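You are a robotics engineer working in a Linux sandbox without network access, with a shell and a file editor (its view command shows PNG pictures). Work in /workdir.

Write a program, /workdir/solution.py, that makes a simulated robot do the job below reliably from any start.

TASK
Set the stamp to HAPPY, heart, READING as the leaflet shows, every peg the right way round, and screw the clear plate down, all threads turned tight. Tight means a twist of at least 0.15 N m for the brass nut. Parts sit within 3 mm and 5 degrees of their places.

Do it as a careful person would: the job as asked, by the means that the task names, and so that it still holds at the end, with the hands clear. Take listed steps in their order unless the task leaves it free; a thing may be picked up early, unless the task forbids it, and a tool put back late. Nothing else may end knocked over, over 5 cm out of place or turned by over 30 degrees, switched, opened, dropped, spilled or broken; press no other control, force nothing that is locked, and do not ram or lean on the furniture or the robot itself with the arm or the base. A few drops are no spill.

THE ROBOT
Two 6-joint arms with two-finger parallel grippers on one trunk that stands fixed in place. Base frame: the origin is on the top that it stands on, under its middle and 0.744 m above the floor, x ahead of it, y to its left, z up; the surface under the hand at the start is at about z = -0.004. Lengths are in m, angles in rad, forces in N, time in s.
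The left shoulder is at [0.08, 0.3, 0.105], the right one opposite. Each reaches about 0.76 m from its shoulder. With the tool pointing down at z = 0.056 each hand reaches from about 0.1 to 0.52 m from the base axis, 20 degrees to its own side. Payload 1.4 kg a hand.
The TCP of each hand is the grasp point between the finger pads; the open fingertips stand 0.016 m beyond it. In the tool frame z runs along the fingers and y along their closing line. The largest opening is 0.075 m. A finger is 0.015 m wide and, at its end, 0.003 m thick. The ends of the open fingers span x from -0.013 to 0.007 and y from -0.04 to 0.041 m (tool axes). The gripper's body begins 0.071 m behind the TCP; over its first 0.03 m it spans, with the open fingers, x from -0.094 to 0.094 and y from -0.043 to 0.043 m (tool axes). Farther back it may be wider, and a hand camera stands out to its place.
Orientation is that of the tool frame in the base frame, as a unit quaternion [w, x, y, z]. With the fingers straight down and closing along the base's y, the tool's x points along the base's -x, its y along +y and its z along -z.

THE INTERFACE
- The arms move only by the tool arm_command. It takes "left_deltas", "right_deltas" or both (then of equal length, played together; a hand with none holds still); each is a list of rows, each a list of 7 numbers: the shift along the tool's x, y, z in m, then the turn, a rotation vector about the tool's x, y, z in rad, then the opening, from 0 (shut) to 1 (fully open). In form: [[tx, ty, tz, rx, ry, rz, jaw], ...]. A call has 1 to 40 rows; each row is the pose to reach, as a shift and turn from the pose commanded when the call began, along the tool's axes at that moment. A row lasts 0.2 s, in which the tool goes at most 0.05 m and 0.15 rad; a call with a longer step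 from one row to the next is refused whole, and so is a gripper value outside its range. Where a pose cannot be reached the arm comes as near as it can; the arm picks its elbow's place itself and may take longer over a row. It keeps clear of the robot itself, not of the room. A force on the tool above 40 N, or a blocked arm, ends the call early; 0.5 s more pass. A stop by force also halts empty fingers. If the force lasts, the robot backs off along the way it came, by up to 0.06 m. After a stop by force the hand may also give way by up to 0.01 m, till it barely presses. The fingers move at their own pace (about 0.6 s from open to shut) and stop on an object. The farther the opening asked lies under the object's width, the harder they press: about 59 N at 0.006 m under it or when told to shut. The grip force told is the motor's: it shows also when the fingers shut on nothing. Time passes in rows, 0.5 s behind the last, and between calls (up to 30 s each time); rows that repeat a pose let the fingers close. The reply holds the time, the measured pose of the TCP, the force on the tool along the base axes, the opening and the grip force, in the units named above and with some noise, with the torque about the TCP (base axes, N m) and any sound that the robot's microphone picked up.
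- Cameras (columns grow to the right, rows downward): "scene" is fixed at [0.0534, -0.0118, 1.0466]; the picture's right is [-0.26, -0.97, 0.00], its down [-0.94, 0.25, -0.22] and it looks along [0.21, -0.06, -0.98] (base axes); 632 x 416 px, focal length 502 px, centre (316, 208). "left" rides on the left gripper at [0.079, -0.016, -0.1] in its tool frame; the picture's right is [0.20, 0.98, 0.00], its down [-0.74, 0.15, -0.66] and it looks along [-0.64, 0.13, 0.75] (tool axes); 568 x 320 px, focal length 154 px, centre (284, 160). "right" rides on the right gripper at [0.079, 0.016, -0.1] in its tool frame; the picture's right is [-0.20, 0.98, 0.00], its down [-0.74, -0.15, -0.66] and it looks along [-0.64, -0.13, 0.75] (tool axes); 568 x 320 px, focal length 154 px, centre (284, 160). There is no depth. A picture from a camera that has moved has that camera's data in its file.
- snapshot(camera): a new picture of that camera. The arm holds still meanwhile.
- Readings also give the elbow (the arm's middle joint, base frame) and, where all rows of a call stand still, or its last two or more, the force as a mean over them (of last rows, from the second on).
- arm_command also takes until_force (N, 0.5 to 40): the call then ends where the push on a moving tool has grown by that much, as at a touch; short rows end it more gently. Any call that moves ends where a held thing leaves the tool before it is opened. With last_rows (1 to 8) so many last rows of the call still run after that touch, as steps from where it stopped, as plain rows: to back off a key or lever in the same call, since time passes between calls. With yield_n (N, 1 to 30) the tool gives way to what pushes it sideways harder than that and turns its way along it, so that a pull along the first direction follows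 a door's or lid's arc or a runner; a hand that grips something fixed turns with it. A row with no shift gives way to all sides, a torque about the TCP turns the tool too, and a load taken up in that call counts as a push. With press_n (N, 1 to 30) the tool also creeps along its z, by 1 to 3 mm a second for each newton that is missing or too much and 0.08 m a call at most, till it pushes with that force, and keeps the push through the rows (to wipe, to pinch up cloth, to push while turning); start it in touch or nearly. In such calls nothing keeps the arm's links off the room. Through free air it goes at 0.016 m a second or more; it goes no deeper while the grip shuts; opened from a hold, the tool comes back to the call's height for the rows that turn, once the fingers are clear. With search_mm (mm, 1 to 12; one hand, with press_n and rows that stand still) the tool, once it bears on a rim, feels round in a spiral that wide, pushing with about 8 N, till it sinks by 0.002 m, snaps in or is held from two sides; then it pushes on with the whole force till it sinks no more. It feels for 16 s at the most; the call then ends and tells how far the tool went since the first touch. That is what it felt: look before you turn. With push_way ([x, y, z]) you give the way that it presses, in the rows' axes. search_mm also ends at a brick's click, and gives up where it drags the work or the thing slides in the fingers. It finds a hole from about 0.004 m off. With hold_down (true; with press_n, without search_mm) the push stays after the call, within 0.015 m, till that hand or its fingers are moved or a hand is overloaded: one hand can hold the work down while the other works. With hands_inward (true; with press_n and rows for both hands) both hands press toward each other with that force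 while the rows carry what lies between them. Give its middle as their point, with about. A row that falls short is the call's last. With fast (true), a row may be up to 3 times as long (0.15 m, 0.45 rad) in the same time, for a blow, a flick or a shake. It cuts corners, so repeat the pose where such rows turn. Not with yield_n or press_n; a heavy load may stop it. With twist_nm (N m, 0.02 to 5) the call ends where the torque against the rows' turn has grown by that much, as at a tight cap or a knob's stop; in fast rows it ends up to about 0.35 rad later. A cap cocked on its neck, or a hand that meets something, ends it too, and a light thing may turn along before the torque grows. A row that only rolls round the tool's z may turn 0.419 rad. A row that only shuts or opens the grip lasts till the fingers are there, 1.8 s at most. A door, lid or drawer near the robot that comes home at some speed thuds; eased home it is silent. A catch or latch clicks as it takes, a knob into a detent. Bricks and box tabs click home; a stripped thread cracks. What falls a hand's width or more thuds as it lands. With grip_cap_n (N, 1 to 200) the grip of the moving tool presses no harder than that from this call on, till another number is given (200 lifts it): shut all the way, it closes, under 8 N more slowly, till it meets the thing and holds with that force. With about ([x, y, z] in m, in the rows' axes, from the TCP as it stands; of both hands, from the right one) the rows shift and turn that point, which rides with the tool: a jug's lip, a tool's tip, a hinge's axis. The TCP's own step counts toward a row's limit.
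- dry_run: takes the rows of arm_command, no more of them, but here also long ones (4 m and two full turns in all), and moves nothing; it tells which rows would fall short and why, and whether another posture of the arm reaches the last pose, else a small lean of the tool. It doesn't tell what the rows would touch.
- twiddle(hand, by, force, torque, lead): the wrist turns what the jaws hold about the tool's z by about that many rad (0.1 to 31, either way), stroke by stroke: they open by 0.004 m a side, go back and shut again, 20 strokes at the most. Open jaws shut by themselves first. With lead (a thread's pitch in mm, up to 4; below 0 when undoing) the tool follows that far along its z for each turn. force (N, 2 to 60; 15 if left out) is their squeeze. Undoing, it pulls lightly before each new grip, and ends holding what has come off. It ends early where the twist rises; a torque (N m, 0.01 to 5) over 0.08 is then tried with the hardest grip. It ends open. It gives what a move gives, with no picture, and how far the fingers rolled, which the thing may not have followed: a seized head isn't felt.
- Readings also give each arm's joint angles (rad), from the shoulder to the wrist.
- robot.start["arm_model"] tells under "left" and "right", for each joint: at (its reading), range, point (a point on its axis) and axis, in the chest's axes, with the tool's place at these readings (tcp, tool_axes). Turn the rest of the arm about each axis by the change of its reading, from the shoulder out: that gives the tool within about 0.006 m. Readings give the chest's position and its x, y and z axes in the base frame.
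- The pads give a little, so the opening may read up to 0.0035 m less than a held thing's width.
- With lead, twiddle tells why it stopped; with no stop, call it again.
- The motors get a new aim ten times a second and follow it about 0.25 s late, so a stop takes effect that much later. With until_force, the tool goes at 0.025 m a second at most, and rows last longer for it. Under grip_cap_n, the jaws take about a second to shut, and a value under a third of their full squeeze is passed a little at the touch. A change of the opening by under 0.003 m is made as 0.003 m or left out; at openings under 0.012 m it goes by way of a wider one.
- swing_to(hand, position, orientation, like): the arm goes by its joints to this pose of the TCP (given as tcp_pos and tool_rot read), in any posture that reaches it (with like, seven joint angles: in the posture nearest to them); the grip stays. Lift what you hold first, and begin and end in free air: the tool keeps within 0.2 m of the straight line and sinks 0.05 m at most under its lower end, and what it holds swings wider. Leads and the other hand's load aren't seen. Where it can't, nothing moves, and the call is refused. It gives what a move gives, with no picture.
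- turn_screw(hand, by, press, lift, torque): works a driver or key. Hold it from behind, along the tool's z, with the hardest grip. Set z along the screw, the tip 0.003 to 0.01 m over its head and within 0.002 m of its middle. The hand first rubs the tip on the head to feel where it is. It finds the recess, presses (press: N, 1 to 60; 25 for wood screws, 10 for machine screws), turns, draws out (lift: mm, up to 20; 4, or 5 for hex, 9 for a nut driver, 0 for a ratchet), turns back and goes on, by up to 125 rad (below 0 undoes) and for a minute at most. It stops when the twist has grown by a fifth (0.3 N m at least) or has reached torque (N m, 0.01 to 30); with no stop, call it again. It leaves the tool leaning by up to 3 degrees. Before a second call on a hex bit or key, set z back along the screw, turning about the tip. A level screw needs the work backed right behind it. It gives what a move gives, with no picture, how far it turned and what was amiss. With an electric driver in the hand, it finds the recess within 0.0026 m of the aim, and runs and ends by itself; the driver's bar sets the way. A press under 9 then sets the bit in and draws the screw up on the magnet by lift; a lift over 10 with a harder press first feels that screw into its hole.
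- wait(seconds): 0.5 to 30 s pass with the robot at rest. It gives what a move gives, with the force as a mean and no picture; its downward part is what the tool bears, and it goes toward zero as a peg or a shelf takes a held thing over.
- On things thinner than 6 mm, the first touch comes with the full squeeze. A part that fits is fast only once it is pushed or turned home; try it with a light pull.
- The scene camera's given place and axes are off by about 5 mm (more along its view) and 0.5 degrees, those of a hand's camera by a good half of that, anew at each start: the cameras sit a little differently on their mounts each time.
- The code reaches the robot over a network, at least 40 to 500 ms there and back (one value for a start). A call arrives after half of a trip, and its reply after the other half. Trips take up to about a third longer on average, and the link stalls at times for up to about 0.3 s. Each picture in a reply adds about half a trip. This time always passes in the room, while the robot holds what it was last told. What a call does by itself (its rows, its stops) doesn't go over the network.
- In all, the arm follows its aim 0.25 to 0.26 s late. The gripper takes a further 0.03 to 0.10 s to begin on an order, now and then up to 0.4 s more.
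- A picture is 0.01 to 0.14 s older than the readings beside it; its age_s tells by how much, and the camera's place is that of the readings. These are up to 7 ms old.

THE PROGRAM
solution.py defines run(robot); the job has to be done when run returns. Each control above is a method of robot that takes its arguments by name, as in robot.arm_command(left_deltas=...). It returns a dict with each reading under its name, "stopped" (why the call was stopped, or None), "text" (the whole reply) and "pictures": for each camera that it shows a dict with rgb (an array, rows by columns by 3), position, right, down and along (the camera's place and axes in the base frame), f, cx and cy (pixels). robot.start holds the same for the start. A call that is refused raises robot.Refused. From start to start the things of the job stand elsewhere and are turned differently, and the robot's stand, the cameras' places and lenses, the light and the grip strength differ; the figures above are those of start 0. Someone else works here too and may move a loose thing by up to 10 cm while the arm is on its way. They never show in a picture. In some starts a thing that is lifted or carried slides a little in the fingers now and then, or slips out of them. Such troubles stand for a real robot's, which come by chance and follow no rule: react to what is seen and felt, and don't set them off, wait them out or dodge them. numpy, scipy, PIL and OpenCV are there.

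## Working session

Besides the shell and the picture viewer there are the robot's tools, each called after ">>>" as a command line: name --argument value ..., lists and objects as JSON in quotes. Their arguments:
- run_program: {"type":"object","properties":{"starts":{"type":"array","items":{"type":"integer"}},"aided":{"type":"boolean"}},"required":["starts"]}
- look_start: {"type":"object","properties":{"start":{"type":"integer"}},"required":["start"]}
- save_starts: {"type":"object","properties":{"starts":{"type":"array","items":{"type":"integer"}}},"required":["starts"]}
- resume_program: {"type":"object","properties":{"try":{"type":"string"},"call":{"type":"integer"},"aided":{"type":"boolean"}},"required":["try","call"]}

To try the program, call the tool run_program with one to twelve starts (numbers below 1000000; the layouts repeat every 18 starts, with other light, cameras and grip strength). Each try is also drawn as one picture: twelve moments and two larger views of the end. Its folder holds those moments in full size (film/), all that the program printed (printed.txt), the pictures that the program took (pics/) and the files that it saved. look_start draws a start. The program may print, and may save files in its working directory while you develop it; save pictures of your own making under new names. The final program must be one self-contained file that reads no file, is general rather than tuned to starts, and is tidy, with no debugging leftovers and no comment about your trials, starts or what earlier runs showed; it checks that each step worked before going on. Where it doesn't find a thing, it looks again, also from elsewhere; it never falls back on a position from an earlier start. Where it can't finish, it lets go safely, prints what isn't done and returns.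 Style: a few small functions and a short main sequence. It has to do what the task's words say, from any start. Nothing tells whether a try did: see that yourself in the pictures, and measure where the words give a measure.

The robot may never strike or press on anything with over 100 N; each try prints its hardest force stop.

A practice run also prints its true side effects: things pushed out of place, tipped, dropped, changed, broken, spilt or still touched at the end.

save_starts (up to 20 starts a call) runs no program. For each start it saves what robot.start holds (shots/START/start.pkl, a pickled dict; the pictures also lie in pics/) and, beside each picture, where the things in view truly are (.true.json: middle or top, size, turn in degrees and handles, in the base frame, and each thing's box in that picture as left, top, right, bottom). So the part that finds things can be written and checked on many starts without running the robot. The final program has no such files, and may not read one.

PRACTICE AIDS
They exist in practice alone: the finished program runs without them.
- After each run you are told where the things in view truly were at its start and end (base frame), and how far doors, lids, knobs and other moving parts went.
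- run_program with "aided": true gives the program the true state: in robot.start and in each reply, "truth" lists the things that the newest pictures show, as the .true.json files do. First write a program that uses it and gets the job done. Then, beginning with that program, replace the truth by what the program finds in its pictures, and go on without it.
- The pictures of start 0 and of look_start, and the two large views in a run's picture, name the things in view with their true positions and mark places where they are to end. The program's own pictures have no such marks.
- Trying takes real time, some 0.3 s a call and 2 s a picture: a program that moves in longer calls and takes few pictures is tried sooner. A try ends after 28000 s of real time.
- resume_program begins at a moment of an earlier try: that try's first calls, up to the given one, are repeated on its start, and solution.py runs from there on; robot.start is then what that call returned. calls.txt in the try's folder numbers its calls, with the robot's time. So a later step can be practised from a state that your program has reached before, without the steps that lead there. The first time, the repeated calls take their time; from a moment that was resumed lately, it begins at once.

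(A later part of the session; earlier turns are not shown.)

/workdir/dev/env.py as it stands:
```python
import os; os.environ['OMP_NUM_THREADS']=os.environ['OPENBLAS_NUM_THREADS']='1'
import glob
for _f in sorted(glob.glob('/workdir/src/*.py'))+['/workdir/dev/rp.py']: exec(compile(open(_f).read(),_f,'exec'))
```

```bash
cd /workdir && cat src/50_hand.py
```

```text
# ---------------------------------------------------------------- handling parts

class Hand:
    """An arm at work on the table, corrected by what its camera sees."""

    def __init__(self, table, arm):
        self.table, self.arm, self.held = table, arm, None
        self.aim, self.bias, self.slop = None, np.zeros(6), np.zeros(6)

    def way_to(self, end):
        points = hand_points(self.arm.opening)
        if self.held:
            points = np.vstack([points, apply(self.hold, self.held.hull)])
        return route(self.arm, end, points, self.table.relief(self.held, berth=8))

    def reaches(self, part, grasp):
        """Whether the hand can come to this grasp; near its own body, the robot is asked."""
        arm, tool = self.arm, part.T @ grasp
        arm.opening = opening_for(part)
        if np.isfinite(stance_costs(arm, tool[None], arm.opening, self.table.relief(part))[0]):
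            return True
        over, there = arm.joints_for(np.array([above(tool), tool]))
        self.swing(arm.tucked(over))
        return arm.allows(self.way_to(over) + [q + k * TREMOR for q in (over, there) for k in (2.5, -2.5)])

    def swing(self, end):
        self.arm.in_step = False
        self.arm.get_in_step()
        self.arm.follow(self.way_to(end), pace=0.025)
        self.aim, self.bias, self.slop = None, np.zeros(6), np.zeros(6)

    def travel(self, T, focus=None):
        """Brings the tool over a pose and takes a first look there."""
        self.swing(self.arm.joints_for(above(T)))
        self.go(above(T))
        self.glance(focus, learn=1)

    def go(self, *poses, pace=0.007, exact=True):
        """Moves the tool straight through these poses, allowing for the misses seen so far."""
        self.arm.get_in_step()
        path = [self.arm.tool_at(self.arm.order)]
        for self.aim in poses:
            T = nudged(self.aim, self.bias)
            distance, angle = gap(path[-1], T)
            path += list(between(path[-1], T, int(max(distance / 0.012, angle / 0.12)) + 1))
        self.arm.follow(self.arm.joints_for(np.array(path[1:])), pace, exact)

    def glance(self, focus=None, learn=0.5, **how):
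        """Takes a picture, follows a thing and the held part in it, and learns how far the tool missed its aim."""
        self.view = view = self.arm.look()
        for _ in range(3):
            self.place_view()
            if not focus or self.see(focus, **how) < 1.5 * MM:
                break
            self.slop = np.zeros(6)
        miss = np.r_[(view.tool - self.aim)[:3, 3], turn_of(view.tool @ inv(self.aim))]
        self.blocked = miss[2] > 9 * MM
        if learn == 1 or not self.blocked:
            self.bias = np.clip(self.bias - learn * miss, -np.repeat([0.012, 0.06], 3), np.repeat([0.012, 0.06], 3))
        note('miss', (miss * 1000).round(1), 'slop', (self.slop * 1000).round(1)) #DEV
        things = self.table.things; keep = lambda: KEEP.setdefault('views', {}).update({len(TAP.log): (view.T, view.tool, [(shape_no(t.shape), t.T, t.size, t.name) for t in things], things.index(self.held) if self.held else None)}); keep() #DEV
        if self.held:
            self.see_held()
            keep() #DEV

    def place_view(self):
        """Corrects the last picture's pose by the things that it shows."""
        view, things = self.view, self.table.things
        view.give, view.slop = np.repeat([2 * MM, 0.008], 3), self.slop
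        view.place()
        near = [thing for thing in things if thing is not self.held and norm(thing.middle - view.tool[:3, 3]) < 0.22]
        for reach in 4, 2.5, 1.5:
            if self.held:
                self.held.T = view.tool @ self.hold
            adjust([edge_sight(view, thing, things, reach) for thing in near if thing.shape is not LEAFLET], (reach, 2), (View,))

    def see_held(self):
        """Finds how the part sits in the fingers, where it may have slid."""
        part, view = self.held, self.view
        if self.arm.width < 0.6 * part.size * part.shape.width:
            self.held = None
            raise Trouble(f"the {part.name} slipped out of the fingers")
        others = [thing for thing in self.table.things if thing is not part]
        part.expect(view.tool @ self.first_hold, np.array([1.5, 0.6, 0.2, 3, 5, 4]) / 1000, view.tool)
        score = search(part, partial(self.likeness, view) if self.likeness else partial(agreement, part, [view], others))
        self.hold = inv(view.tool) @ part.T
        note('  held', round(float(score), 2), ((self.hold - self.first_hold)[:3, 3] * 1000).round(1), (turn_of(self.hold @ inv(self.first_hold)) * 1000).round(), self.arm.width) #DEV
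        if self.likeness and score < 0.33:
            raise Trouble(f"the {part.name} slid too far in the fingers")

    def see(self, thing, roam=True, insist=True):
        """Finds a thing again in the last picture, at its place or round about; tells how far it has moved."""
        others, fits = [other for other in self.table.things if other is not thing], []
        for spread, lead in [(0.5, 0.04)] + [(4, 0)] * roam:
            trial = Thing(thing.shape, thing.T, thing.size)
            trial.expect(thing.T, [spread * MM, spread * MM, 0.1 * MM, 0.001, 0.001, spread * 0.015])
            if not lead:
                search(trial, partial(agreement, trial, [self.view], others), 10)
            score = refine(trial, [self.view], others, (2, 1.5))
            fits.append((lead + score - (thing.shape is PEG and trial.cuts(others)), trial.T))
        score, T = max(fits, key=lambda fit: fit[0])
        distance, angle = gap(T, thing.T)
        note('  see', thing.name, [round(float(f[0]), 2) for f in fits], ((T - thing.T)[:2, 3] * 1000).round(1), round(np.degrees(angle), 1)) #DEV
        if score < 0.45 and not insist:
            return 0
        if score < 0.33:
            raise Trouble(f"the {thing.name} is no longer where it was")
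        self.table.move(thing, T)
        return distance + angle * thing.shape.halves.max()

    def read(self, peg):
        """Reads a standing peg's label in the last picture; tells whether its name and heading are as thought."""
        name, T = peg.name, peg.T
        scores = glyph_scores(peg, [self.view], self.table.things)
        note('  read', name, scores[NAMES.index(name)].round(1), NAMES[scores.max(1).argmax()], scores.max().round(1)) #DEV
        if scores.max() < 1:
            raise Trouble(f"the {name} does not stand as it should")
        peg.scores = (peg.scores + scores) / 2
        self.table.name_pegs()
        return peg.name == name and gap(peg.T, T)[1] < 0.5

    def close_on(self, part, force):
        self.arm.grip(0, force)
        note('grip', self.arm.width, part.size * part.shape.width, self.arm.reply[self.arm.side + '_grasp_force']) #DEV
        if abs(self.arm.width + 1.5 * MM - part.size * part.shape.width) > 3 * MM:
            raise Trouble(f"the fingers did not close on the {part.name}")

    def surround(self, part, grasp, focus, tolerance):
        """Lowers the open fingers round a part, anew while they miss their place; tells how far off they end."""
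        for rises in [0.02, 0], [0.008, 0], [0.02], [0]:
            self.go(*above(part.T @ grasp, rises))
            self.glance(focus, insist=focus is not part)
            off = inv(self.view.tool) @ part.T @ grasp
            if norm(off[:3, 3] * [1, 1, 0.7]) < tolerance:
                break
        return off

    def pick(self, part, grasp):
        self.arm.opening = opening_for(part)
        self.travel(part.T @ grasp, part)
        off = self.surround(part, grasp, part, 2 * MM)
        label = part.place(np.c_[0.8 * HEAD * SQUARE, [0] * 4])
        faces_camera = part.shape is PEG and apply(inv(part.T), self.view.T[:3, 3])[2] > 0.04
        self.likeness = faces_camera and self.view.sees(label, self.table.things).all() and likeness(part, self.view)
        self.close_on(part, 60)
        self.held, self.hold = part, pose(off[:3, 3] * [1, 0, 1], turn_of(off) * [0, 1, 0]) @ inv(grasp)
        self.first_hold = self.hold
        self.go(above(self.aim))

    def carry(self, T, *rises, pace=0.005):
        """Moves the held part through these heights over a pose."""
        self.go(*shifted("z", rises) @ T @ inv(self.hold), pace=pace)

    def release(self, roam=True):
        part, self.held = self.held, None
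        self.arm.grip(opening_for(part))
        self.go(above(self.aim))
        self.glance(part, roam=roam)

    def put(self, place):
        part = self.held
        self.travel(place @ inv(self.hold))
        for rise in 8 * MM, -MM, -3 * MM:
            self.carry(place, rise)
            self.glance(learn=0.5 * (rise > 0))
            if part.T[2, 3] < place[2, 3] + MM:
                break
        part.T = levelled(part.T @ inv(place) @ pose(place[:3, 3]), place[2, 3]) @ pose(-place[:3, 3]) @ place
        self.release()

    def sinks(self, spot, rises, slack, pace):
        """Lowers the held part through these heights over a spot of the holder; tells whether it got down."""
        part, holder = self.held, self.table.holder
        self.carry(holder.T @ spot, *rises, pace=pace)
        self.glance(holder, learn=0)
        off = inv(holder.T @ spot) @ part.T; note('PECK' if rises[1:] else 'HOME', part.name, (apply(off, [0, 0, -0.043 * part.size]) * 1000).round(1)[:2], round((off[2, 3] - rises[-1]) * 1000, 1), np.degrees(turn_of(off)).round(1), self.arm.reply[self.arm.side + '_force']) #DEV
        return (part.T - holder.T @ spot)[2, 3] < rises[-1] + slack

    def insert(self, seat, rim, doubt=0):
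        """Lowers the held part past a rim that lies so high over its seat, trying round about while it lands on that rim."""
        part, holder = self.held, self.table.holder
        seat = inv(holder.T) @ seat
        self.travel(holder.T @ seat @ inv(self.hold), holder)
        for attempt in range(12):
            spot = seat @ pose(MM * np.sqrt(max(attempt - 1, 0)) * turned("z", 2.4 * attempt)[:3, 0] * [1.1, 0.6, 0])
            self.carry(holder.T @ spot, (part.T - holder.T @ spot)[2, 3] + 4 * MM * (attempt > 0), rim + doubt + 3 * MM)
            self.glance(holder)
            if self.blocked:
                self.go(above(holder.T @ spot @ inv(self.hold)))
                self.glance(holder, learn=1)
            elif (self.sinks(spot, [rim + doubt + 2 * MM, rim - doubt - 6 * MM], 2.8 * MM, pace=0.001)
                  and self.sinks(seat, [2 * MM], 7 * MM, pace=0.003)):
                part.T, self.table.setbacks = holder.T @ seat, 0
                return
        raise Trouble(f"the {part.name} did not go in")

    def stroke(self, nut, grasp, angles, press, twist):
        """Turns a nut clockwise, pressing so that the holder stays put; tells whether it came to resist with this twist."""
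        arm, holder = self.arm, self.table.holder
        tools, start = nut.T @ turned("z", -angles) @ grasp, holder.T
        orders = arm.bearing_down(arm.joints_for(np.array([nudged(T, self.bias) for T in tools])), press)
        friction, felt, row = np.median(nut.twists[:30]), [0, 0], 0
        self.close_on(nut, 200)
        stopped = arm.send(np.linspace(arm.order, orders[0], 4)[1:])
        while not stopped and row < len(angles) - 1 and min(felt[-2:]) < twist and gap(start, holder.T)[1] < 0.06:
            first, row = row + 1, min(row + (7 if felt[-1] < 0.6 * twist else 2), len(angles) - 1)
            stopped, self.aim = arm.send(orders[first:row + 1], twist_nm=twist + 0.06), tools[row]
            nut.twists.append(arm.twist)
            felt.append(arm.twist - friction)
            if felt[-1] > 0.08: note('  tw', row, arm.twist, round((arm.order - arm.motors)[5] * 1000), arm.reply[arm.side + '_force'], arm.width) #DEV
            if felt[-1] > 0.1:
                self.glance(holder, learn=0)
        nut.turns += angles[row] / (2 * np.pi)
        note('STROKE', round(nut.turns, 2), round(friction, 2), ':', *[round(100 * t) for t in felt[2:]], 'STOP' * bool(stopped), 'H', round(np.degrees(heading(holder.T)), 1)) #DEV
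        if not stopped:
            arm.send(np.linspace(arm.order, arm.motors, 4)[1:])
        arm.grip(opening_for(nut))
        if stopped and "torque" not in stopped:
            raise Trouble(f"turning a nut was stopped: {stopped}")
        self.go(*shifted("z", 14 * MM) @ tools[np.linspace(row, 0, 8, dtype=int)], pace=0.02, exact=False)
        return bool(stopped) or min(felt[-2:]) >= twist

    def park(self):
        if norm(self.arm.q - self.arm.parked) > 0.15:
            self.swing(self.arm.parked)

    def give_up(self):
        """Breaks off what the hand was doing: sets down what it holds, or else lets go, and withdraws."""
        arm, part = self.arm, self.held
        if self.aim is None and not part:
            return arm.follow([arm.parked])
        self.aim, self.bias = arm.tool, np.zeros(6)
        if part and arm.width > 0.6 * part.size * part.shape.width:
            with suppress(Trouble):
                self.withdraw()
                self.put(spare_place(self.table, arm, part, inv(self.hold)))
        if not arm.opening:
            self.held = None
            arm.grip(max(arm.width + 10 * MM, 0.02))
        self.withdraw()
        self.swing(arm.parked)

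    def withdraw(self):
        with suppress(Trouble):
            if self.arm.tool[2, 3] < 0.095:
                self.go(above(self.arm.tool))
```

```bash
cd /workdir && cat src/60_job.py
```

```text
# ---------------------------------------------------------------- the job

def take_over(hands, arm):
    """The hand of this arm, with the other one out of its way."""
    hand, other = sorted(hands, key=lambda hand: hand.arm is not arm)
    other.park()
    return hand


def fetch(table, hands, part, seat=None):
    """Takes a part up so that it can reach its seat, setting it down on the way where a new grasp is needed."""
    for _ in range(6):
        for arm, grasp, place, last in moves(table, part, table.seats(*seat) if seat else []):
            hand = take_over(hands, arm)
            if hand.reaches(part, grasp):
                break
        else:
            raise OutOfReach(f"no hand can bring the {part.name} to its place")
        hand.pick(part, grasp)
        if last:
            return hand, place
        hand.put(place)
        if part.on_rim:
            raise Trouble("a nut had to be stood on its rim and may have rolled")
    raise Trouble(f"no grasp on the {part.name} would do")


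def settle(part, seats):
    """Whether a part was seen in one of these seats; if so, it is noted as seated there."""
    for seat in seats:
        distance, angle = gap(part.T, seat)
        if distance < 3 * MM and angle < 0.08:
            part.T, part.seated = seat, True
            return True


def socket_seat(name, x, y):
    return x, y, 22, 1 + (name in SAME_UPSIDE_DOWN)


def empty_sockets(table):
    """The sockets that lack their peg; the pegs in the others are noted as seated."""
    empty = []
    for peg in table.all(PEG):
        peg.seated = False
    for name, x, y in SOCKETS:
        if not any(settle(peg, table.seats(*socket_seat(name, x, y))) for peg in table.all(PEG) if peg.name == name):
            empty.append((name, x, y))
    table.holder.shape = holder_shape(empty)
    return empty


def stand_up(table, hands, peg):
    hand, place = fetch(table, hands, peg)
    hand.put(place)
    hand.read(peg)


def set_peg(table, hands, peg, socket):
    hand, seat = fetch(table, hands, peg, socket_seat(*socket))
    hand.insert(seat, 21 * MM * table.size)
    hand.release(roam=False)
    if not hand.read(peg):
        raise Trouble("a peg was misread")
    if socket in empty_sockets(table):
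        raise Trouble(f"the {peg.name} does not sit in its socket")


def set_pegs(table, hands):
    """Stands stray pegs up and fills the sockets; a peg that is hemmed in waits until its neighbours are gone."""
    while sockets := empty_sockets(table):
        pegs = table.loose(PEG)
        strays = [peg for peg in pegs if not peg.upright or Relief([table.holder]).at(peg.middle) > 0]
        jobs = [(stand_up, peg) for peg in strays]
        jobs += [(set_peg, peg, socket) for socket in sockets for peg in pegs if peg.name == socket[0] and peg.upright]
        for job, *arguments in jobs:
            with suppress(OutOfReach):
                job(table, hands, *arguments)
                break
        else:
            raise Trouble(f"no peg with the {sockets[0][0]} was found within reach")


def set_plate(table, hands):
    if not table.all(PLATE):
        raise Trouble("the plate was not found")
    plate, seat = table.all(PLATE)[0], (0, 0, 52, 2)
    if not settle(plate, table.seats(*seat)):
        hand, place = fetch(table, hands, plate, seat)
        hand.insert(place, 22 * MM * table.size, doubt=2 * MM)
        hand.release()
    if not settle(plate, table.seats(*seat)):
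        raise Trouble("the plate does not lie on the pegs")


def set_nut(table, hands, x):
    """The nut on a stud; it is brought there if there is none yet."""
    for _ in range(2):
        seat = table.seats(x, 0, THREAD_START, 1)[0]
        for nut in table.all(NUT):
            if norm((nut.T - seat)[:3, 3] * [1, 1, 0.4]) < 4.5 * MM:
                nut.T, nut.seated = table.seats(x, 0, THREAD_START - min(nut.turns, THREAD_TURNS), 1)[0], True
                return nut
        if not table.loose(NUT):
            raise Trouble("a nut was not found")
        hand, place = fetch(table, hands, table.loose(NUT)[0], (x, 0, THREAD_START, 24))
        hand.insert(place, 9.5 * MM * table.size, doubt=2 * MM)
        hand.release()
    raise Trouble("a nut did not stay on its stud")


def screw(table, hands, x, until):
    """Turns the nut on a stud on until it has made so many turns or is tight; slowly, once it nears the plate."""
    nut, holder = set_nut(table, hands, x), table.holder
    arm, grasp, room = best_stroke(table, nut)
    hand, start, resists = take_over(hands, arm), holder.T, False
    arm.opening = opening_for(nut)
    hand.travel(nut.T @ grasp, holder)
    while nut.turns < until - 0.1:
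        slow = resists or nut.turns > THREAD_TURNS - 2.2
        twist, longest, step, press = (TIGHT, 1.7, 0.06, 14) if slow else (SNUG, 4, 0.12, 6)
        nut.T = table.seats(x, 0, THREAD_START - min(nut.turns, THREAD_TURNS), 1)[0]
        hand.surround(nut, grasp, holder, 2.8 * MM)
        t = Thing(NUT, nut.T, nut.size); t.expect(nut.T, [2e-4, 2e-4, 3e-3, 1e-3, 1e-3, 1e-3]); s = search(t, partial(agreement, t, [hand.view], [])); note('nut height', round(s, 2), ((t.T - nut.T)[2, 3] * 1000).round(1), x) #DEV
        angles = np.arange(0, min(room, longest, (until - nut.turns) * 2 * np.pi), step)
        resists = hand.stroke(nut, grasp, angles, press + min(80 * gap(start, holder.T)[1], 12), twist)
        nut.tight = nut.tight + 1 if slow and resists else 0
        if nut.tight:
            break
    hand.withdraw()


def set_nuts(table, hands):
    """Runs the nuts down turn about, since one alone would lever the plate up."""
    studs = {set_nut(table, hands, x): x for x in STUDS}
    while not all(nut.tight for nut in studs):
        farthest = max(nut.turns for nut in studs)
        if farthest > 2 * THREAD_TURNS + table.setbacks:
            raise Trouble("a nut does not get tight")
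        screw(table, hands, studs[min(studs, key=lambda nut: nut.turns + 1.5 * nut.tight)], farthest + 0.52)


def clear_hands(hands):
    for hand in sorted(hands, key=lambda hand: hand.aim is None):
        hand.give_up()


def run(robot):
    table = Table([Arm(robot, side) for side in ("left", "right")])
    hands = [Hand(table, arm) for arm in table.arms]
    steps = {"setting the pegs": set_pegs, "putting the plate on": set_plate, "screwing the nuts down": set_nuts}
    for _ in range(24):
        try:
            clear_hands(hands)
            table.survey()
            mark(table, f'survey{_}') #DEV
            for name, step in list(steps.items()):
                step(table, hands)
                mark(table, step.__name__[4:]) #DEV
                del steps[name]
        except Trouble as trouble:
            print(f"Setback: {trouble}.")
            note('SETBACK', trouble) #DEV
            table.setbacks += 1
        if not steps or table.setbacks > 8:
            break
    with suppress(Trouble):
        clear_hands(hands)
    print(f"Not done: {', '.join(steps)}." if steps else "The stamp is set and screwed down.")
```

```bash
cd /workdir && cat dev/n.sh; dev/n.sh 035 99 | grep -E 'PECK|HOME|SETBACK' | cut -c1-150 | head -90
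```

```text
#!/bin/bash
cat /workdir/runs/$1_*start${2:-*}/notes.txt | sed 's/  */ /g; s/\[ /[/g; s/ \]/]/g; s/\. / /g; s/\.\]/]/g; s/ [0-9]*s\]/]/; s/np.float64//g'
[199] PECK H [-0.3 0.1] 0.6 [-0 -0.1 0.2] [-0.7, 1.8, -0.5]
[201] HOME H [-0.9 0.6] 1.6 [0.2 -0.1 0.1] [1.4, -2.0, 1.0]
[220] PECK A [0 0] 1.4 [-0.2 -0.1 -0] [0.4, 0.0, -0.8]
[222] HOME A [0 0.6] 0.3 [-0.1 -0 0] [-1.8, 0.9, -0.3]
[243] PECK P [0.1 0.2] 2.4 [0.2 -0.1 0.2] [-2.8, -3.4, -0.3]
[245] HOME P [0.2 0] 1.6 [0.1 -0.2 0.1] [1.1, 2.1, 0.2]
[266] PECK P [-0.8 -0.6] -2.4 [-0.1 0.4 -0.1] [0.4, 0.5, 0.1]
[268] HOME P [-1 -0.5] -0.7 [-0.1 0.1 -0] [2.5, 2.4, 0.8]
[287] PECK Y [0.2 0.3] 1.8 [-0.1 -0.2 0.2] [0.5, 0.6, 0.9]
[289] HOME Y [0.4 0.6] 1.1 [0 -0.3 -0] [-1.1, 0.6, -1.2]
[338] PECK heart [1 0.3] 6.0 [-0.5 -0.6 -0.2] [0.4, 0.9, 1.6]
[342] PECK heart [1.1 -1.1] 6.0 [-0.6 -0.5 -0.2] [-0.2, -0.2, 1.1]
[346] PECK heart [-0.4 0.4] 0.7 [0 -0.1 -0.2] [-1.5, 1.0, -0.7]
[348] HOME heart [-0.5 -0] -0.8 [0.2 0.1 0.1] [1.8, -1.2, 0.5]
[369] PECK R [1.6 1.6] 5.7 [0.3 -0.4 0.1] [0.4, 0.7, 2.9]
[373] PECK R [0.2 0] 1.2 [0.1 -0.1 -0.2] [-0.3, -1.3, -1.4]
[375] HOME R [0.3 -0.1] 1.0 [0.1 -0.1 0.1] [-0.4, 0.1, -0.1]
[396] PECK E [0.1 0.5] -0.9 [0.1 -0.2 -0.3] [-1.3, 1.5, -1.0]
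[398] HOME E [0.6 0.4] 0.8 [-0.1 0 -0.3] [-1.6, 1.5, -0.7]
[418] PECK A [1.4 -2.9] 5.3 [-1 -0.2 -0] [1.0, -0.8, 3.0]
[422] PECK A [-0.1 0.1] 1.6 [-0.1 -0.1 -0.1] [0.2, -0.6, 0.3]
[424] HOME A [0.1 -0.3] 7.0 [-0.5 -0 -0.4] [-1.2, 0.1, 2.0]
[443] PECK D [-0.2 0.1] 2.4 [-0.4 -0.3 -0.2] [0.1, 0.2, 0.0]
[445] HOME D [-0.4 0.2] 1.9 [-0.1 -0 0] [0.4, 0.6, -0.9]
[465] PECK I [-1.3 2.1] 5.0 [0.8 0.5 -0.4] [2.1, -1.0, 3.0]
[469] PECK I [0.3 -0.1] 0.7 [-0 0.1 -0] [-0.4, 1.2, -0.2]
[471] HOME I [-0.2 0.4] 5.6 [0.3 0.4 -0.1] [-1.4, 0.9, 0.6]
[493] PECK N [0.8 0.2] 2.3 [-0 -0.5 -0.1] [0.2, -0.5, -0.5]
[495] HOME N [0.1 -0] -0.5 [-0.4 -0.4 -0.4] [-0.4, 0.7, 0.1]
[536] PECK G [0.3 0.3] -0.4 [-0.1 0.1 -0.2] [-1.2, 0.2, -0.6]
[538] HOME G [0.6 -0.4] 10.2 [-0.4 -0.5 -0.2] [0.4, -0.9, 4.0]
[542] PECK G [0.2 0.4] -0.8 [0 -0 -0] [0.4, 0.1, -0.2]
[544] HOME G [0.6 -0.4] 10.3 [-0.3 -0.4 -0.1] [-1.7, 1.9, 2.4]
[548] PECK G [1.7 -4.6] 6.1 [-0.8 -0.7 0.1] [-0.4, -1.3, 2.0]
[552] PECK G [-0.5 -0.3] 1.2 [-0.3 -0.2 0] [-0.6, -0.3, 0.1]
[554] HOME G [0.6 -0.4] 10.3 [-0.6 -0.7 -0.1] [-0.6, 0.4, 2.8]
[558] PECK G [1.6 -0.1] 1.0 [-0.1 -0.3 0.2] [-0.3, 0.9, -0.9]
[560] HOME G [0.5 -0.4] 10.3 [-0.4 -0.6 -0] [0.4, 0.4, 3.0]
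[564] PECK G [2.5 -1.2] 5.8 [-0.7 -0.7 0.3] [1.3, -0.8, 0.3]
[568] PECK G [0.7 -0.9] 0.9 [-0.3 -0.2 -0.1] [-0.5, 0.4, -0.1]
[570] HOME G [0.6 0.1] 10.0 [-0.4 -0.6 -0.1] [1.0, -0.3, 2.5]
[574] PECK G [3.1 -3] 5.8 [-0.9 -0.8 0.4] [0.6, -1.1, 0.5]
[578] PECK G [1.4 -3.4] 5.8 [-0.9 -0.8 0.2] [-0.5, 0.2, 1.3]
[582] PECK G [0.7 -3.1] 6.0 [-0.6 -0.5 -0.3] [1.2, -1.3, 1.9]
[586] PECK G [2.5 -3.3] 6.0 [-0.9 -0.8 -0.3] [-0.2, -1.0, 1.6]
[590] PECK G [1.8 -2.1] 5.8 [-0.9 -0.7 0.1] [0.5, -0.4, 0.5]
[590] SETBACK the G did not go in
[706] PECK G [-0.6 0] 1.3 [-0.1 0.2 0.3] [0.2, 0.0, 0.1]
[708] HOME G [-0.5 -0.3] 10.2 [-0.6 -0.5 -0.1] [-0.2, -0.6, 4.1]
[712] PECK G [-0.5 0.3] 2.1 [-0.3 0.2 -0.2] [-0.6, 0.7, 0.4]
[714] HOME G [-0.2 -0.2] 10.3 [-0.5 -0.6 0] [-2.0, 1.1, 1.9]
[718] PECK G [-0.8 0.8] 1.5 [-0.2 0 0.2] [-1.1, 0.4, -0.5]
[720] HOME G [-0.4 0] 10.1 [-0.6 -0.5 0.1] [-0.9, 0.9, 1.6]
[724] PECK G [3 -2.5] 5.2 [-0.6 -0.6 0.4] [0.6, 0.2, 1.9]
[728] PECK G [0.7 -0.1] -0.5 [-0.1 0 0.2] [-0.6, 1.4, -0.1]
[730] HOME G [-0.4 -0.2] 10.2 [-0.4 -0.4 -0.1] [-1.1, 0.8, 2.7]
[734] PECK G [1.6 0.5] 4.8 [-0.3 -0.4 -0.2] [-0.5, 0.1, -0.2]
[738] PECK G [-0.2 -1.5] 0.7 [-0.4 -0.3 -0.3] [0.8, 0.0, -0.5]
[740] HOME G [-0.5 -0.2] 10.1 [-0.3 -0.5 -0.1] [-1.6, 1.9, 1.2]
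[744] PECK G [1.9 -3.3] 5.2 [-0.7 -0.4 0.1] [-0.9, 1.0, 2.3]
[748] PECK G [1.8 -1.2] 4.9 [-0.4 -0.7 -0.2] [0.2, -1.4, 0.6]
[752] PECK G [2 -0.7] 1.6 [-0.3 0.2 0.1] [0.4, -0.9, 0.1]
[754] HOME G [-0.7 0] 10.0 [-0.5 -0.3 -0.1] [-1.6, 1.3, 1.5]
[758] PECK G [2.2 -2.9] 5.2 [-0.7 -0.2 -0.2] [0.3, 0.4, 1.4]
[762] PECK G [2.6 -2.9] 5.0 [-0.6 -0.5 -0.1] [0.5, -1.5, 0.0]
[762] SETBACK the G did not go in
[878] PECK G [-0.4 -0.6] 1.7 [-0.1 -0 -0] [1.0, -1.2, 1.5]
[880] HOME G [0.3 -0.6] 9.2 [-0.4 -0.4 -0] [-0.6, 0.2, 3.5]
[884] PECK G [2.4 -2.9] 5.2 [-0.6 -0.5 0.3] [0.7, -1.1, 1.9]
[888] PECK G [-0 0.1] 0.4 [-0.2 0.2 0.1] [1.4, -0.9, 0.3]
[890] HOME G [0.3 -0.6] 9.2 [-0.3 -0.6 -0.2] [-0.6, 0.0, 2.5]
[894] PECK G [2 -1] 5.1 [-0.6 -0.8 0.2] [0.3, -0.2, 0.4]
[898] PECK G [1.4 -0] 2.2 [-0.1 -0.2 0.3] [0.2, 0.5, 0.1]
[900] HOME G [0.3 -0.2] 8.9 [-0.4 -0.7 -0.1] [-1.2, -0.5, 2.1]
[904] PECK G [-1.7 0.6] 1.7 [-0.3 0.1 -0.2] [-0.6, 0.6, -0.1]
[906] HOME G [0.2 -0.6] 9.0 [-0.5 -0.5 -0.2] [-2.2, 1.0, 1.8]
[910] PECK G [0.4 -1] 0.3 [-0.1 -0.1 -0.2] [0.3, 0.1, -0.1]
[912] HOME G [0.3 -0.5] 8.8 [-0.4 -0.5 -0.1] [-2.3, 1.1, 1.0]
[916] PECK G [1.8 -2.4] 5.2 [-0.8 -0.5 0.4] [1.3, 0.1, 0.3]
[920] PECK G [2.4 -3.3] 5.1 [-1.1 -0.7 0.1] [0.9, -1.4, 2.4]
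[924] PECK G [1.7 -1.5] 3.5 [-0.5 -0.6 0.2] [-1.7, 1.2, -0.5]
[928] PECK G [1.9 -3.8] 5.1 [-1.1 -0.4 -0.1] [-0.3, -0.1, 0.9]
[932] PECK G [2 -2.5] 5.0 [-0.7 -0.6 0.1] [2.2, -1.9, 2.0]
[932] SETBACK the G did not go in
[1048] PECK G [1.8 -1.9] 4.9 [-0.7 -0.5 0.2] [-1.0, -0.5, 2.3]
[1052] PECK G [-0.4 0] 2.3 [-0.2 -0 0.2] [-1.4, 2.0, -0.9]
[1054] HOME G [-0.1 -0.7] 8.9 [-0.6 -0.3 -0.1] [-0.3, 0.5, 3.1]
[1058] PECK G [2.8 -3.4] 4.9 [-0.9 -0.7 0.4] [0.3, -1.3, 2.4]
[1062] PECK G [2.8 -1.2] 4.7 [-0.4 -0.6 0.1] [-1.6, 2.5, 0.5]
[1066] PECK G [1 -0.4] 1.6 [-0.2 -0.5 0.2] [1.1, -1.1, -0.2]
```

```bash
cd /workdir && cat dev/g.py; cat src/00_head.py src/05_shapes.py
```

```text
from env import *
# g.py run first last [halfwidth halfheight scale z overlay]
G=glances(sys.argv[1].replace(':','_start')); a=[float(x) for x in sys.argv[2:]]; a+=[0,0,36,36,4,25,1][len(a):]
ims=[crop(v,apply(v.tool,[0,0,a[5]*MM]),(a[2],a[3]),a[4],v.things if a[6] else ()) for c,v in G.items() if a[0]<=c<=a[1]]
save('a',tile(ims,min(len(ims),int(1500//ims[0].shape[1]))))
"""Sets the letter stamp to HAPPY, heart, READING and screws its clear plate down.

The hands first film the table, which calibrates both arms and maps the things on it.
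Each part is then carried to its place, guided and checked by the hand's camera.
After any surprise the table is filmed again and the work goes on from what is seen.
"""
from contextlib import suppress
from functools import cached_property, lru_cache, partial
from itertools import product
from types import SimpleNamespace

import cv2
import numpy as np
from numpy.linalg import inv, norm, solve
from scipy.optimize import linear_sum_assignment
from scipy.spatial.distance import cdist
from scipy.spatial.transform import Rotation

MM = 0.001
DICE = np.random.default_rng(0)


class Trouble(Exception):
    """A step did not go as planned."""


class OutOfReach(Trouble):
    """No hand can get at a part as things stand."""


# ---------------------------------------------------------------- geometry

def pose(shift=(0, 0, 0), turn=(0, 0, 0)):
    """The 4 x 4 pose for a shift and a rotation vector, or a stack of them."""
    shift, turn = np.broadcast_arrays(np.asarray(shift, float), np.asarray(turn, float))
    angle = norm(turn, axis=-1)[..., None, None] + 1e-12
    K = np.zeros(turn.shape + (3,))
    K[..., [2, 0, 1], [1, 2, 0]] = turn
    K = (K - np.swapaxes(K, -1, -2)) / angle
    T = np.zeros(turn.shape[:-1] + (4, 4)) + np.eye(4)
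    T[..., :3, :3] += np.sin(angle) * K + (1 - np.cos(angle)) * K @ K
    T[..., :3, 3] = shift
    return T


def turned(axis, angle):
    return pose(turn=np.multiply.outer(angle, np.eye(3)["xyz".index(axis)]))


def shifted(axis, length):
    return pose(np.multiply.outer(length, np.eye(3)["xyz".index(axis)]))


def turn_of(T):
    return Rotation.from_matrix(T[..., :3, :3]).as_rotvec()


def frame(axes, origin):
    return pose(origin, turn_of(np.transpose(axes)))


def apply(T, points):
    """Points carried by a pose; a stack of poses gives a stack of point lists."""
    moved = np.asarray(points) @ np.swapaxes(T[..., :3, :3], -1, -2)
    return moved + (T[:3, 3] if T.ndim == 2 else T[..., None, :3, 3])


def gap(A, B):
    """The distance and the angle between two poses."""
    return norm(A[:3, 3] - B[:3, 3]), norm(turn_of(inv(A) @ B))


def between(A, B, count):
    D = inv(A) @ B
    share = np.linspace(0, 1, count + 1)[1:, None]
    return A @ pose(share * D[:3, 3], share * turn_of(D))


def heading(T):
    return np.arctan2(T[1, 0], T[0, 0])


# ---------------------------------------------------------------- shapes, in mm at their usual size

SQUARE = np.array([[-0.5, -0.5], [0.5, -0.5], [0.5, 0.5], [-0.5, 0.5]])
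CUBE = np.array(list(product((-1, 1), repeat=3)))
HEAD, PEG_LENGTH, LABEL_LEVEL = 18 * MM, 43 * MM, 47 * MM
MAT_TOP, RACK_TOP, HOLDER_TOP = 6 * MM, 17 * MM, 22 * MM
ROWS = (["H", "A", "P", "P", "Y", "heart"], list("READING"))
SOCKETS = [(name, (i - (len(row) - 1) / 2) * 20.6, y) for row, y in zip(ROWS, (18.5, -18.5)) for i, name in enumerate(row)]
STUDS, THREAD_START, THREAD_TURNS = (-88.5, 88.5), 48, 5.5
SNUG, TIGHT = 0.08, 0.21
NUT_LEAN = 0.68


def line(a, b, count):
    """Sample points along an edge, each with the edge's direction."""
    along = np.subtract(b, a)
    share = (np.arange(count)[:, None] + 0.8) / (count + 0.6)
    return np.c_[(a + share * along) * MM, [along / norm(along)] * count]


def rectangle(x, y, z, length, width, count):
    corners = np.c_[SQUARE * [length, width] + [x, y], [z] * 4]
    return [line(a, b, count) for a, b in zip(corners, np.roll(corners, 1, 0))]


def prism(top, bottom, length, width, count):
    """The upright and the lower edges of a block."""
    posts = [line([*corner, top], [*corner, bottom], 5) for corner in SQUARE * [length, width]]
    return posts + rectangle(0, 0, bottom, length, width, count)


def circle(z, radius, count):
    t = np.arange(count) * 2 * np.pi / count
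    return [np.c_[np.c_[radius * np.cos(t), radius * np.sin(t), z + 0 * t] * MM, -np.sin(t), np.cos(t), 0 * t]]


def facets(top, bottom, radius, count, samples):
    return [line([x, y, top], [x, y, bottom], samples) for x, y in circle(0, radius, count)[0][:, :2] / MM]


class Shape:
    """Edges to see and blocks (x, y, top, length, width, height) to avoid, from the middle of the top.

    A part is pinched across its width, at a depth under its top, from one of its sides.
    It can be set down upright or at one of its leans.
    """

    def __init__(self, name, edges, blocks, clear_blocks=(), width=0, depth=0, sides=2, leans=()):
        self.name, self.edges, self.opaque = name, np.vstack(edges), [True] * len(blocks) + [False] * len(clear_blocks)
        blocks = np.array([*blocks, *clear_blocks])
        self.width, self.depth, self.sides, self.leans = width * MM, depth * MM, sides, leans
        self.halves = blocks[:, 3:] * MM / 2
        self.middles = blocks[:, :3] * MM - self.halves * [0, 0, 1]


def holder_shape(empty):
    """The holder with these sockets open and the tops of pegs over the others."""
    marks = [rectangle(x, y, *((0, 14.8, 14.8) if (name, x, y) in empty else (22, 17.8, 17.8)), 2) for name, x, y in SOCKETS]
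    return Shape("holder", sum(marks, rectangle(0, 0, 0, 212, 78.2, 20)),
                 [(0, 0, 0, 212, 78, 22)] + [(x, 0, 44, 8, 8, 44) for x in STUDS])


PEG = Shape("peg", rectangle(0, 0, 0, 18, 18, 4) + prism(0, -22, 18, 18, 4) + prism(-22, -41, 14.2, 14.2, 3),
            [(0, 0, 0, 18, 18, 22), (0, 0, -22, 14.2, 14.2, 21)], width=18, depth=10, sides=4, leans=[np.pi / 2])
HOLDER = holder_shape(SOCKETS)
RACKS = [Shape("rack", rectangle(0, 0, 0, 128, 138, 16), [(0, 0, 0, 128, 138, 11), (x, 4.7, -11, 246, 256, 6), *fittings])
         for x, fittings in [(-46, [(-124.3, y, 0, 60, 8, 11) for y in (71, -60.7)]),
                             (46, [(117.5, y, 3, 6, 6, 14) for y in (44.5, -36.5)])]]
PLATE = Shape("plate", rectangle(0, 0, 0, 101, 13, 10) + prism(0, -22, 101, 13, 10),
              [(0, 0, 0, 101, 13, 22)], [(0, 0, -22, 208, 58, 8)], width=13, depth=11)
NUT = Shape("nut", circle(0, 12, 24) + circle(0, 3, 8) + circle(-9, 12, 24) + circle(-14, 3, 8),
            [(0, 0, 0, 17.3, 17.3, 9), (0, 0, 0, 23, 9, 9), (0, 0, 0, 9, 23, 9), (0, 0, -9, 10, 10, 5)],
            width=24.5, depth=4, sides=24, leans=[NUT_LEAN, 1.8, np.pi])
NUT_SIDE = np.vstack([NUT.edges] + facets(0, -9, 12, 18, 2) + circle(-14, 6.8, 16) + facets(-9, -14, 6.8, 12, 1))
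LEAFLET = Shape("leaflet", [line([0, -210, 0], [0, 210, 0], 40)] + [line([0, y, 0], [30, y, 0], 5) for y in (-210, 210)],
                [(150, 0, 0, 304, 450, 200)])


# A finger's sections along the tool's z: how far back it reaches along x, and how thick it is.
FINGER = np.array([(16.5, -6, 2.5), (0, -20, 5.5), (-15, -35, 9), (-40, -63, 18), (-53, -97, 24), (-70, -97, 25)])


def wires(corners, count):
    """Points along the twelve edges of a six-sided body."""
    return np.vstack([np.linspace(corners[i], corners[i + bit], count) for bit in (1, 2, 4) for i in range(8) if not i & bit])


def hand_parts(opening):
    """The corners of the hand's convex parts in the tool's frame, the camera last."""
    sections = np.array([[(x, y, z) for x in (back, 7.3) for y in (0, thick)] for z, back, thick in FINGER]) * MM
    pieces = np.hstack([sections[1:], sections[:-1]]) + [0, opening / 2, 0]
    blocks = [([53, 44, 16], [-44, 0, -76]), ([30, 30, 35], [-44, 0, -125]), ([17, 32, 19], [85, 0, -112])]
    return [*pieces, *(pieces * [1, -1, 1])] + [(CUBE * half + middle) * MM for half, middle in blocks]


class Thing:
    """A shape somewhere on the table or in a hand."""

    def __init__(self, shape, T, size=1.0, name=None):
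        self.shape, self.T, self.size, self.name = shape, T, size, name or shape.name
        self.seated, self.tight, self.turns, self.twists = False, 0, 0, [0.05] * 3
        self.expect(T, [0.01, 0.01, 0.01, 0.02, 0.02, 0.3])

    def expect(self, T, give, axes=np.eye(4), growth=1e-6):
        """Sets where a fit expects the thing, and how far it may shift and turn along these axes."""
        self.prior = SimpleNamespace(T=T, give=np.r_[give, growth], axes=axes[:3, :3], size=self.size)

    def place(self, points):
        return apply(self.T, self.size * np.asarray(points))

    @property
    def middle(self):
        return self.place(self.shape.middles[0])

    @property
    def upright(self):
        return self.T[2, 2] > 0.9

    @property
    def on_rim(self):
        return self.shape is NUT and abs(self.T[2, 2]) < 0.4

    @property
    def edges(self):
        return NUT_SIDE if self.on_rim else self.shape.edges

    @property
    def hull(self):
        """Points all over its blocks, in its own frame."""
        return self.size * np.vstack([wires(middle + CUBE * half, 3 + int(half.max() / 0.01))
                                      for middle, half in zip(self.shape.middles, self.shape.halves)])

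    def cuts(self, things):
        """Whether its main block reaches well into one of these things."""
        into, half = blocks_of(things)
        core = self.place(self.shape.middles[0] + 0.6 * CUBE * self.shape.halves[0])
        return (abs(apply(into, core)) < half[:, None]).all(-1).any()


class Relief:
    """The height of some things over each spot of the table."""

    CELL, LOW, SIZE = 2 * MM, np.array([-0.3, -1.1]), np.array([650, 1100])

    def __init__(self, things):
        self.maps = {0: np.zeros(self.SIZE, np.float32)}
        for into, half in zip(*blocks_of(things)):
            corners = np.array(self.cells(apply(inv(into), CUBE * half)))
            window = tuple(map(slice, corners.min(1), corners.max(1) + 1))
            start = (self.LOW + np.dstack(np.mgrid[window]) * self.CELL) @ into[:3, :2].T + into[:3, 3]
            enter, leave = np.sort([(side * half - start) / (into[:3, 2] + 1e-9) for side in (-1, 1)], 0)
            top = leave.min(-1) * (enter.max(-1) < leave.min(-1))
            self.maps[0][window] = np.maximum(self.maps[0][window], top)

    def cells(self, points):
        return tuple(np.moveaxis(np.clip(np.int32((points[..., :2] - self.LOW) / self.CELL + 0.5), 0, self.SIZE - 1), -1, 0))

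    def at(self, points, within=0):
        """The greatest height within so many millimetres of each point."""
        if within not in self.maps:
            self.maps[within] = cv2.dilate(self.maps[0], cv2.getStructuringElement(cv2.MORPH_ELLIPSE, (within + 1,) * 2))
        return self.maps[within][self.cells(points)]


def blocks_of(things):
    """The maps into the things' blocks, and the blocks' half sides."""
    return (inv(np.vstack([thing.T @ pose(thing.size * thing.shape.middles) for thing in things])),
            np.vstack([thing.size * thing.shape.halves for thing in things]))
```

```bash
cd /workdir && cat src/45_plan.py; for s in 90 92 94 97 99 101 102 105 106 107; do echo "== $s"; dev/n.sh 035 $s | grep -E 'HOME' | awk '{z=$6; if (z>3) print}' | cut -c1-100 | awk '{print $3, $6}' | tr '\n' ';'; echo; done
```

```text
# ---------------------------------------------------------------- planning

PINCH = np.array([0.6, 0, 9.8]) * MM
SIGHT_LINE = np.linspace(PINCH, [0.079, 0, -0.1], 10)[2:]


@lru_cache
def hand_points(opening):
    return np.unique(np.vstack([wires(part, 7) for part in hand_parts(opening)]).round(4), axis=0)


def grasp_on(shape, side, tilt):
    return shifted("z", -shape.depth) @ turned("z", side) @ turned("y", np.pi + tilt) @ pose(-PINCH)


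@lru_cache
def grasps_of(shape):
    """Tool poses in a part's frame, each with a cost for its awkwardness."""
    tilts = {PEG: [*range(-120, 121, 15), 38], PLATE: [-40, -25, -12, 0, 12, 25],
             NUT: [-148, -70, -55, -40, -25, -12, 0, 12, 25, 40, 55, 136, 160, 180]}
    ways = product(range(shape.sides), np.radians(tilts[shape]), (0, 4 * MM), (0, 7 * MM))
    side, tilt, back, down = np.transpose([way for way in ways if not way[3] or 0.75 < abs(way[1]) < (2.2 if way[2] else 4)])
    grasps = shifted("z", -down) @ grasp_on(shape, side * 2 * np.pi / shape.sides, tilt) @ shifted("z", -back)
    return grasps, 0.1 * abs(tilt) + 40 * back + 10 * down


def opening_for(thing):
    return round(thing.size * thing.shape.width + 11 * MM, 3)


def above(tool, rises=None):
    """Poses from which the tool comes down to this one without drifting along its closing line."""
    rises = np.array(rises or np.clip(0.11 - tool[..., 2, 3], 0.02, 0.047))
    return pose(rises[..., None] * ([0, 0, 1] - tool[..., 2:3, 1] * tool[..., :3, 1])) @ tool


def stance_costs(arm, tools, opening, relief):
    """How awkward each tool pose is; endless where it can't be reached from above without touching something."""
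    slack = np.minimum(*(arm.slack(arm.joints_for(T)) for T in (tools, above(tools))))
    costs = np.where(slack > 0.05, 2 * np.maximum(0.15 - slack, 0) + 1 + tools[:, 2, 2], np.inf)
    outline, reached = hand_points(opening), np.flatnonzero(slack > 0.05)
    for some in np.array_split(reached, len(reached) // 500 + 1):
        tips, body = (apply(tools[some], outline[(outline[:, 2] > -16 * MM) == front]) for front in (True, False))
        tight, crowded, blocked, blind = (
            (points[..., 2] < relief.at(points, within) + over * MM).any(1)
            for points, within, over in ((tips, 2, 1), (tips, 6, 1), (body, 8, 5), (apply(tools[some], SIGHT_LINE), 6, 6)))
        costs[some] += np.where(tight | blocked, np.inf, 0.3 * crowded + 0.8 * blind)
    return costs


def free_places(table, thing, relief, samples=2000):
    """Poses in which a part can be set down on flat, open ground between the racks' outer edges."""
    leans = [0] + [lean for lean in thing.shape.leans if np.cos(0.8 * lean) > thing.T[2, 2]]
    places, middle, dice = [], table.area.mean(0), np.random.default_rng(table.setbacks)
    for _, lean in product(range(samples), leans):
        spot = middle + (dice.choice(table.area) - middle) * [0.9, 0.7, 0] + dice.uniform(-0.03, 0.03, 3)
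        T = pose(spot * [1, 1, 0], [0, 0, dice.uniform(-np.pi, np.pi)]) @ leaning(thing, lean, dice)
        hull = apply(T, thing.hull)
        rim = hull + 10 * MM * np.sign(hull - hull.mean(0))
        level = relief.at(rim, 20 if thing.shape is PEG else 10).max()
        if level < min(relief.at(rim).min() + 1.5 * MM, 10 * MM):
            places.append(shifted("z", level - hull[:, 2].min()) @ T)
    return places


def leaning(part, lean, dice):
    """How a part rests at this lean: on the side that is lowest now, or on any if none is."""
    rests = turned("y", lean) @ turned("z", np.arange(part.shape.sides) * 2 * np.pi / part.shape.sides)
    return rests[np.argmax(rests[:, 2, :3] @ dice.normal(part.T[2, :3], 0.07))]


def spare_place(table, arm, thing, grasp):
    """The best place to set down a part that is held in this grasp."""
    relief = table.relief(without=thing)
    places = np.reshape(free_places(table, thing, relief), (-1, 4, 4))
    costs = stance_costs(arm, places @ grasp, opening_for(thing), relief) + 2 * norm(places[:, :3, 3] - table.holder.middle, axis=1)
    if not np.isfinite(costs).any():
        raise Trouble(f"there is no room for the {thing.name}")
    return places[costs.argmin()]


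def grasp_costs(table, thing, places, relief):
    """How awkward it is to hold a part in each of these places, with each arm and each grasp."""
    grasps, awkward = grasps_of(thing.shape)
    tools = places[:, None] @ grasps
    steep, costs = tools[..., 2, 2] < -0.45, np.full((len(places), len(table.arms), len(grasps)), np.inf)
    for k, arm in enumerate(table.arms):
        costs[:, k][steep] = stance_costs(arm, tools[steep], opening_for(thing), relief)
    return np.float32(costs + awkward)


def moves(table, thing, goals):
    """First legs of a part's ways to a goal, best first: the arm, the grasp, the place, and whether it is the last leg.

    Without goals, any place where the part stands upright will do.
    """
    relief, grasps = table.relief(without=thing), grasps_of(thing.shape)[0]
    here = np.min([grasp_costs(table, thing, thing.T[None], table.relief(thing, berth))[0] + 0.08 * (26 - berth)
                   for berth in (26, 17, 8, 0, -12)], 0)
    here += DICE.uniform(0, 0.01 + 0.3 * table.setbacks, here.shape)
    for samples, limit in (0, 1), (900, np.inf), (4000, np.inf):
        places = np.reshape([*goals, *free_places(table, thing, relief, samples)], (-1, 4, 4))
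        if len(places) and here.min() < limit:
            costs = np.vstack([grasp_costs(table, thing, places[i:i + 100], relief) for i in range(0, len(places), 100)])
            stop = np.arange(len(places)) >= len(goals)
            costs[stop] += norm(places[stop, :3, 3] - table.holder.middle, axis=1)[:, None, None]
            costs[~stop] += 4 * (1 + grasps[:, 2, 2])
            final = ~stop if len(goals) else places[:, 2, 2] > 0.9
            rest = np.float32(np.where(final, 0, np.inf))[:, None, None]
            for _ in range(3):
                rest = np.minimum(rest, 1 + (costs + (costs + rest).min(0)).min((1, 2), keepdims=True))
            total, best = here + (costs + rest).min(0), (costs + rest).argmin(0)
            for k, g in sorted(np.argwhere(total < limit), key=lambda way: total[tuple(way)]):
                note('plan', thing.name, table.arms[k].side, 'cost', round(here[k, g], 2), round(total[k, g], 2), 'tilt', np.degrees(np.arcsin(grasps[g, 2, 0])).round(), final[best[k, g]]) #DEV
                yield table.arms[k], grasps[g], places[best[k, g]], final[best[k, g]]


def best_stroke(table, nut):
    """The arm, the first grasp and the angle for the best clockwise stroke on a nut that sits on its stud."""
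    relief, strokes, step = table.relief(without=nut), [], np.pi / 30
    for arm, tilt in product(table.arms, np.radians([0, -6, 6, -12, 12, -18, 18])):
        grasps = shifted("z", 2.5 * MM) @ grasp_on(NUT, -step * np.arange(120), tilt)
        costs = stance_costs(arm, nut.T @ grasps, opening_for(nut), relief)
        for run in np.split(np.arange(120), np.flatnonzero(~np.isfinite(costs))):
            run = run[max(2, (len(run) - 32) // 2):-1][:33]
            if len(run) > 2:
                strokes.append((np.log(len(run)) - 8 * abs(tilt), arm, grasps[run[0]], step * (len(run) - 1)))
    if not strokes:
        raise Trouble("there is no room to turn the nut")
    return max(strokes, key=lambda stroke: stroke[0] + DICE.uniform(0, 0.2 * table.setbacks))[1:]


def route(arm, end, points, relief):
    """Joint postures that lead to the end with these points of the hand well clear of everything."""
    def cost(path):
        postures = np.vstack([np.linspace(a, b, 30) for a, b in zip(path, path[1:])])
        spots = apply(arm.tool_at(postures), points)
        lack = np.clip(relief.at(spots, 16) + 0.025 - spots[..., 2], 0, 0.05).max(1)
        return lack.sum() + 0.02 * len(path) - 0.01 * (path[0][1] + path[-1][1]) + 99 * (arm.slack(postures).min() < 0.01)

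    def lifted(q, lift):
        return q - np.eye(6)[1] * min(lift / norm(arm.frames(q)[-1][:2, 3]), 0.5) * (arm.tool_at(q)[2, 3] < 0.14)

    paths = [[lifted(arm.order, lift), *map(arm.tucked, via), lifted(end, lift)]
             for via in ([], [arm.order, end]) for lift in (0.03, 0.05, 0.07, 0.1, 0.13)]
    return [*min(paths, key=cost), end]


== 90
H 3.2;G 7.7;G 7.6;G 7.6;G 7.5;G 7.5;G 7.5;G 7.6;G 7.3;G 7.4;G 7.0;
== 92
P 5.8;P 5.5;Y 4.7;heart 5.4;A 6.1;D 3.5;I 6.6;N 6.1;G 6.2;
== 94
P 6.5;P 7.4;P 7.1;P 7.1;P 7.2;P 7.1;P 7.1;P 7.1;P 7.3;P 7.0;P 7.1;P 7.1;P 7.0;Y 5.8;heart 4.3;N 5.4;G 5.4;
== 97
A 7.2;A 7.1;A 7.2;A 7.2;A 7.2;A 7.0;D 7.1;D 7.1;D 7.3;D 7.3;D 7.1;D 7.4;D 6.9;I 6.4;G 7.7;G 7.3;G 7.4;G 7.5;G 7.4;G 7.3;G 7.1;G 7.3;G 8.6;G 8.3;G 8.2;G 8.4;G 8.3;G 7.9;G 8.0;G 7.7;G 7.7;G 6.1;
== 99
A 7.0;I 5.6;G 10.2;G 10.3;G 10.3;G 10.3;G 10.0;G 10.2;G 10.3;G 10.1;G 10.2;G 10.1;G 10.0;G 9.2;G 9.2;G 8.9;G 9.0;G 8.8;G 8.9;G 9.2;G 9.4;G 8.3;G 8.5;G 5.8;
== 101

== 102

== 105
P 5.6;heart 4.9;A 6.7;D 5.1;I 4.4;G 3.5;
== 106
A 4.1;P 6.8;P 6.1;Y 7.1;Y 6.6;heart 5.4;E 3.7;A 6.3;D 8.6;D 8.5;D 8.7;D 8.5;D 8.7;D 8.6;D 8.5;D 6.0;I 5.0;N 4.5;G 4.2;
== 107
Y 5.9;heart 4.7;N 3.4;G 7.7;G 7.5;G 7.4;G 7.2;G 7.3;G 6.9;
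```

```bash
cd /workdir/dev && python3 g.py '035*99' 535 540 45 45 5 15 0 && for s in 90 92 94 97 99 101 102 105 106 107; do echo "== $s"; ./n.sh 035 $s | grep -E '(PECK|HOME) (nut|plate)' | cut -c1-100 | awk '{print $2, $3, $6}' | tr '\n' ';'; echo; done
```

```text
== 90
PECK plate 7.2;PECK plate 0.5;HOME plate 0.4;PECK nut 6.3;PECK nut 6.3;PECK nut 6.4;PECK nut -1.0;HOME nut -1.3;PECK nut 0.5;HOME nut 0.1;
== 92
PECK plate -0.9;HOME plate 2.8;PECK nut 0.9;HOME nut -0.3;PECK nut 1.3;HOME nut -0.3;
== 94
PECK plate 6.8;PECK plate 0.4;HOME plate -0.2;PECK nut 1.9;HOME nut 1.7;PECK nut 7.4;PECK nut 7.5;PECK nut 7.3;PECK nut 1.0;HOME nut 0.2;
== 97
PECK plate 0.3;HOME plate 2.6;PECK nut -0.5;HOME nut -0.6;PECK nut -0.4;HOME nut -0.6;
== 99
PECK plate -1.8;HOME plate 1.5;PECK nut 7.8;PECK nut 8.3;PECK nut 8.4;PECK nut 7.6;PECK nut 8.0;PECK nut 7.3;PECK nut 8.1;PECK nut 8.0;PECK nut 8.0;PECK nut 0.8;HOME nut -0.2;PECK nut 6.0;PECK nut 6.1;PECK nut 5.5;PECK nut 5.9;PECK nut -0.4;HOME nut -1.8;
== 101
PECK plate -0.4;HOME plate -0.8;PECK nut 0.3;HOME nut -0.8;PECK nut 3.5;PECK nut -0.3;HOME nut -1.2;
== 102
PECK plate -0.4;HOME plate 1.9;PECK nut 4.3;PECK nut 4.6;PECK nut 4.4;PECK nut 3.8;PECK nut 5.1;PECK nut 3.9;PECK nut 3.6;PECK nut 3.9;PECK nut 4.6;PECK nut 4.7;PECK nut 3.5;PECK nut 5.8;PECK nut -0.2;HOME nut -1.6;PECK nut 8.2;PECK nut 8.0;PECK nut 7.8;PECK nut 1.1;HOME nut -1.3;
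== 105
PECK plate 0.3;HOME plate 0.5;PECK nut -1.2;HOME nut -2.3;PECK nut -1.2;HOME nut -1.7;
== 106
PECK plate -0.8;HOME plate 0.5;PECK nut 9.5;PECK nut 0.8;HOME nut -0.4;
== 107
PECK plate -0.8;HOME plate 0.1;PECK nut 5.5;PECK nut 4.8;PECK nut 0.1;HOME nut 2.8;PECK nut 1.1;HOME nut 0.1;PECK nut 7.6;PECK nut 1.3;HOME nut -0.2;
```

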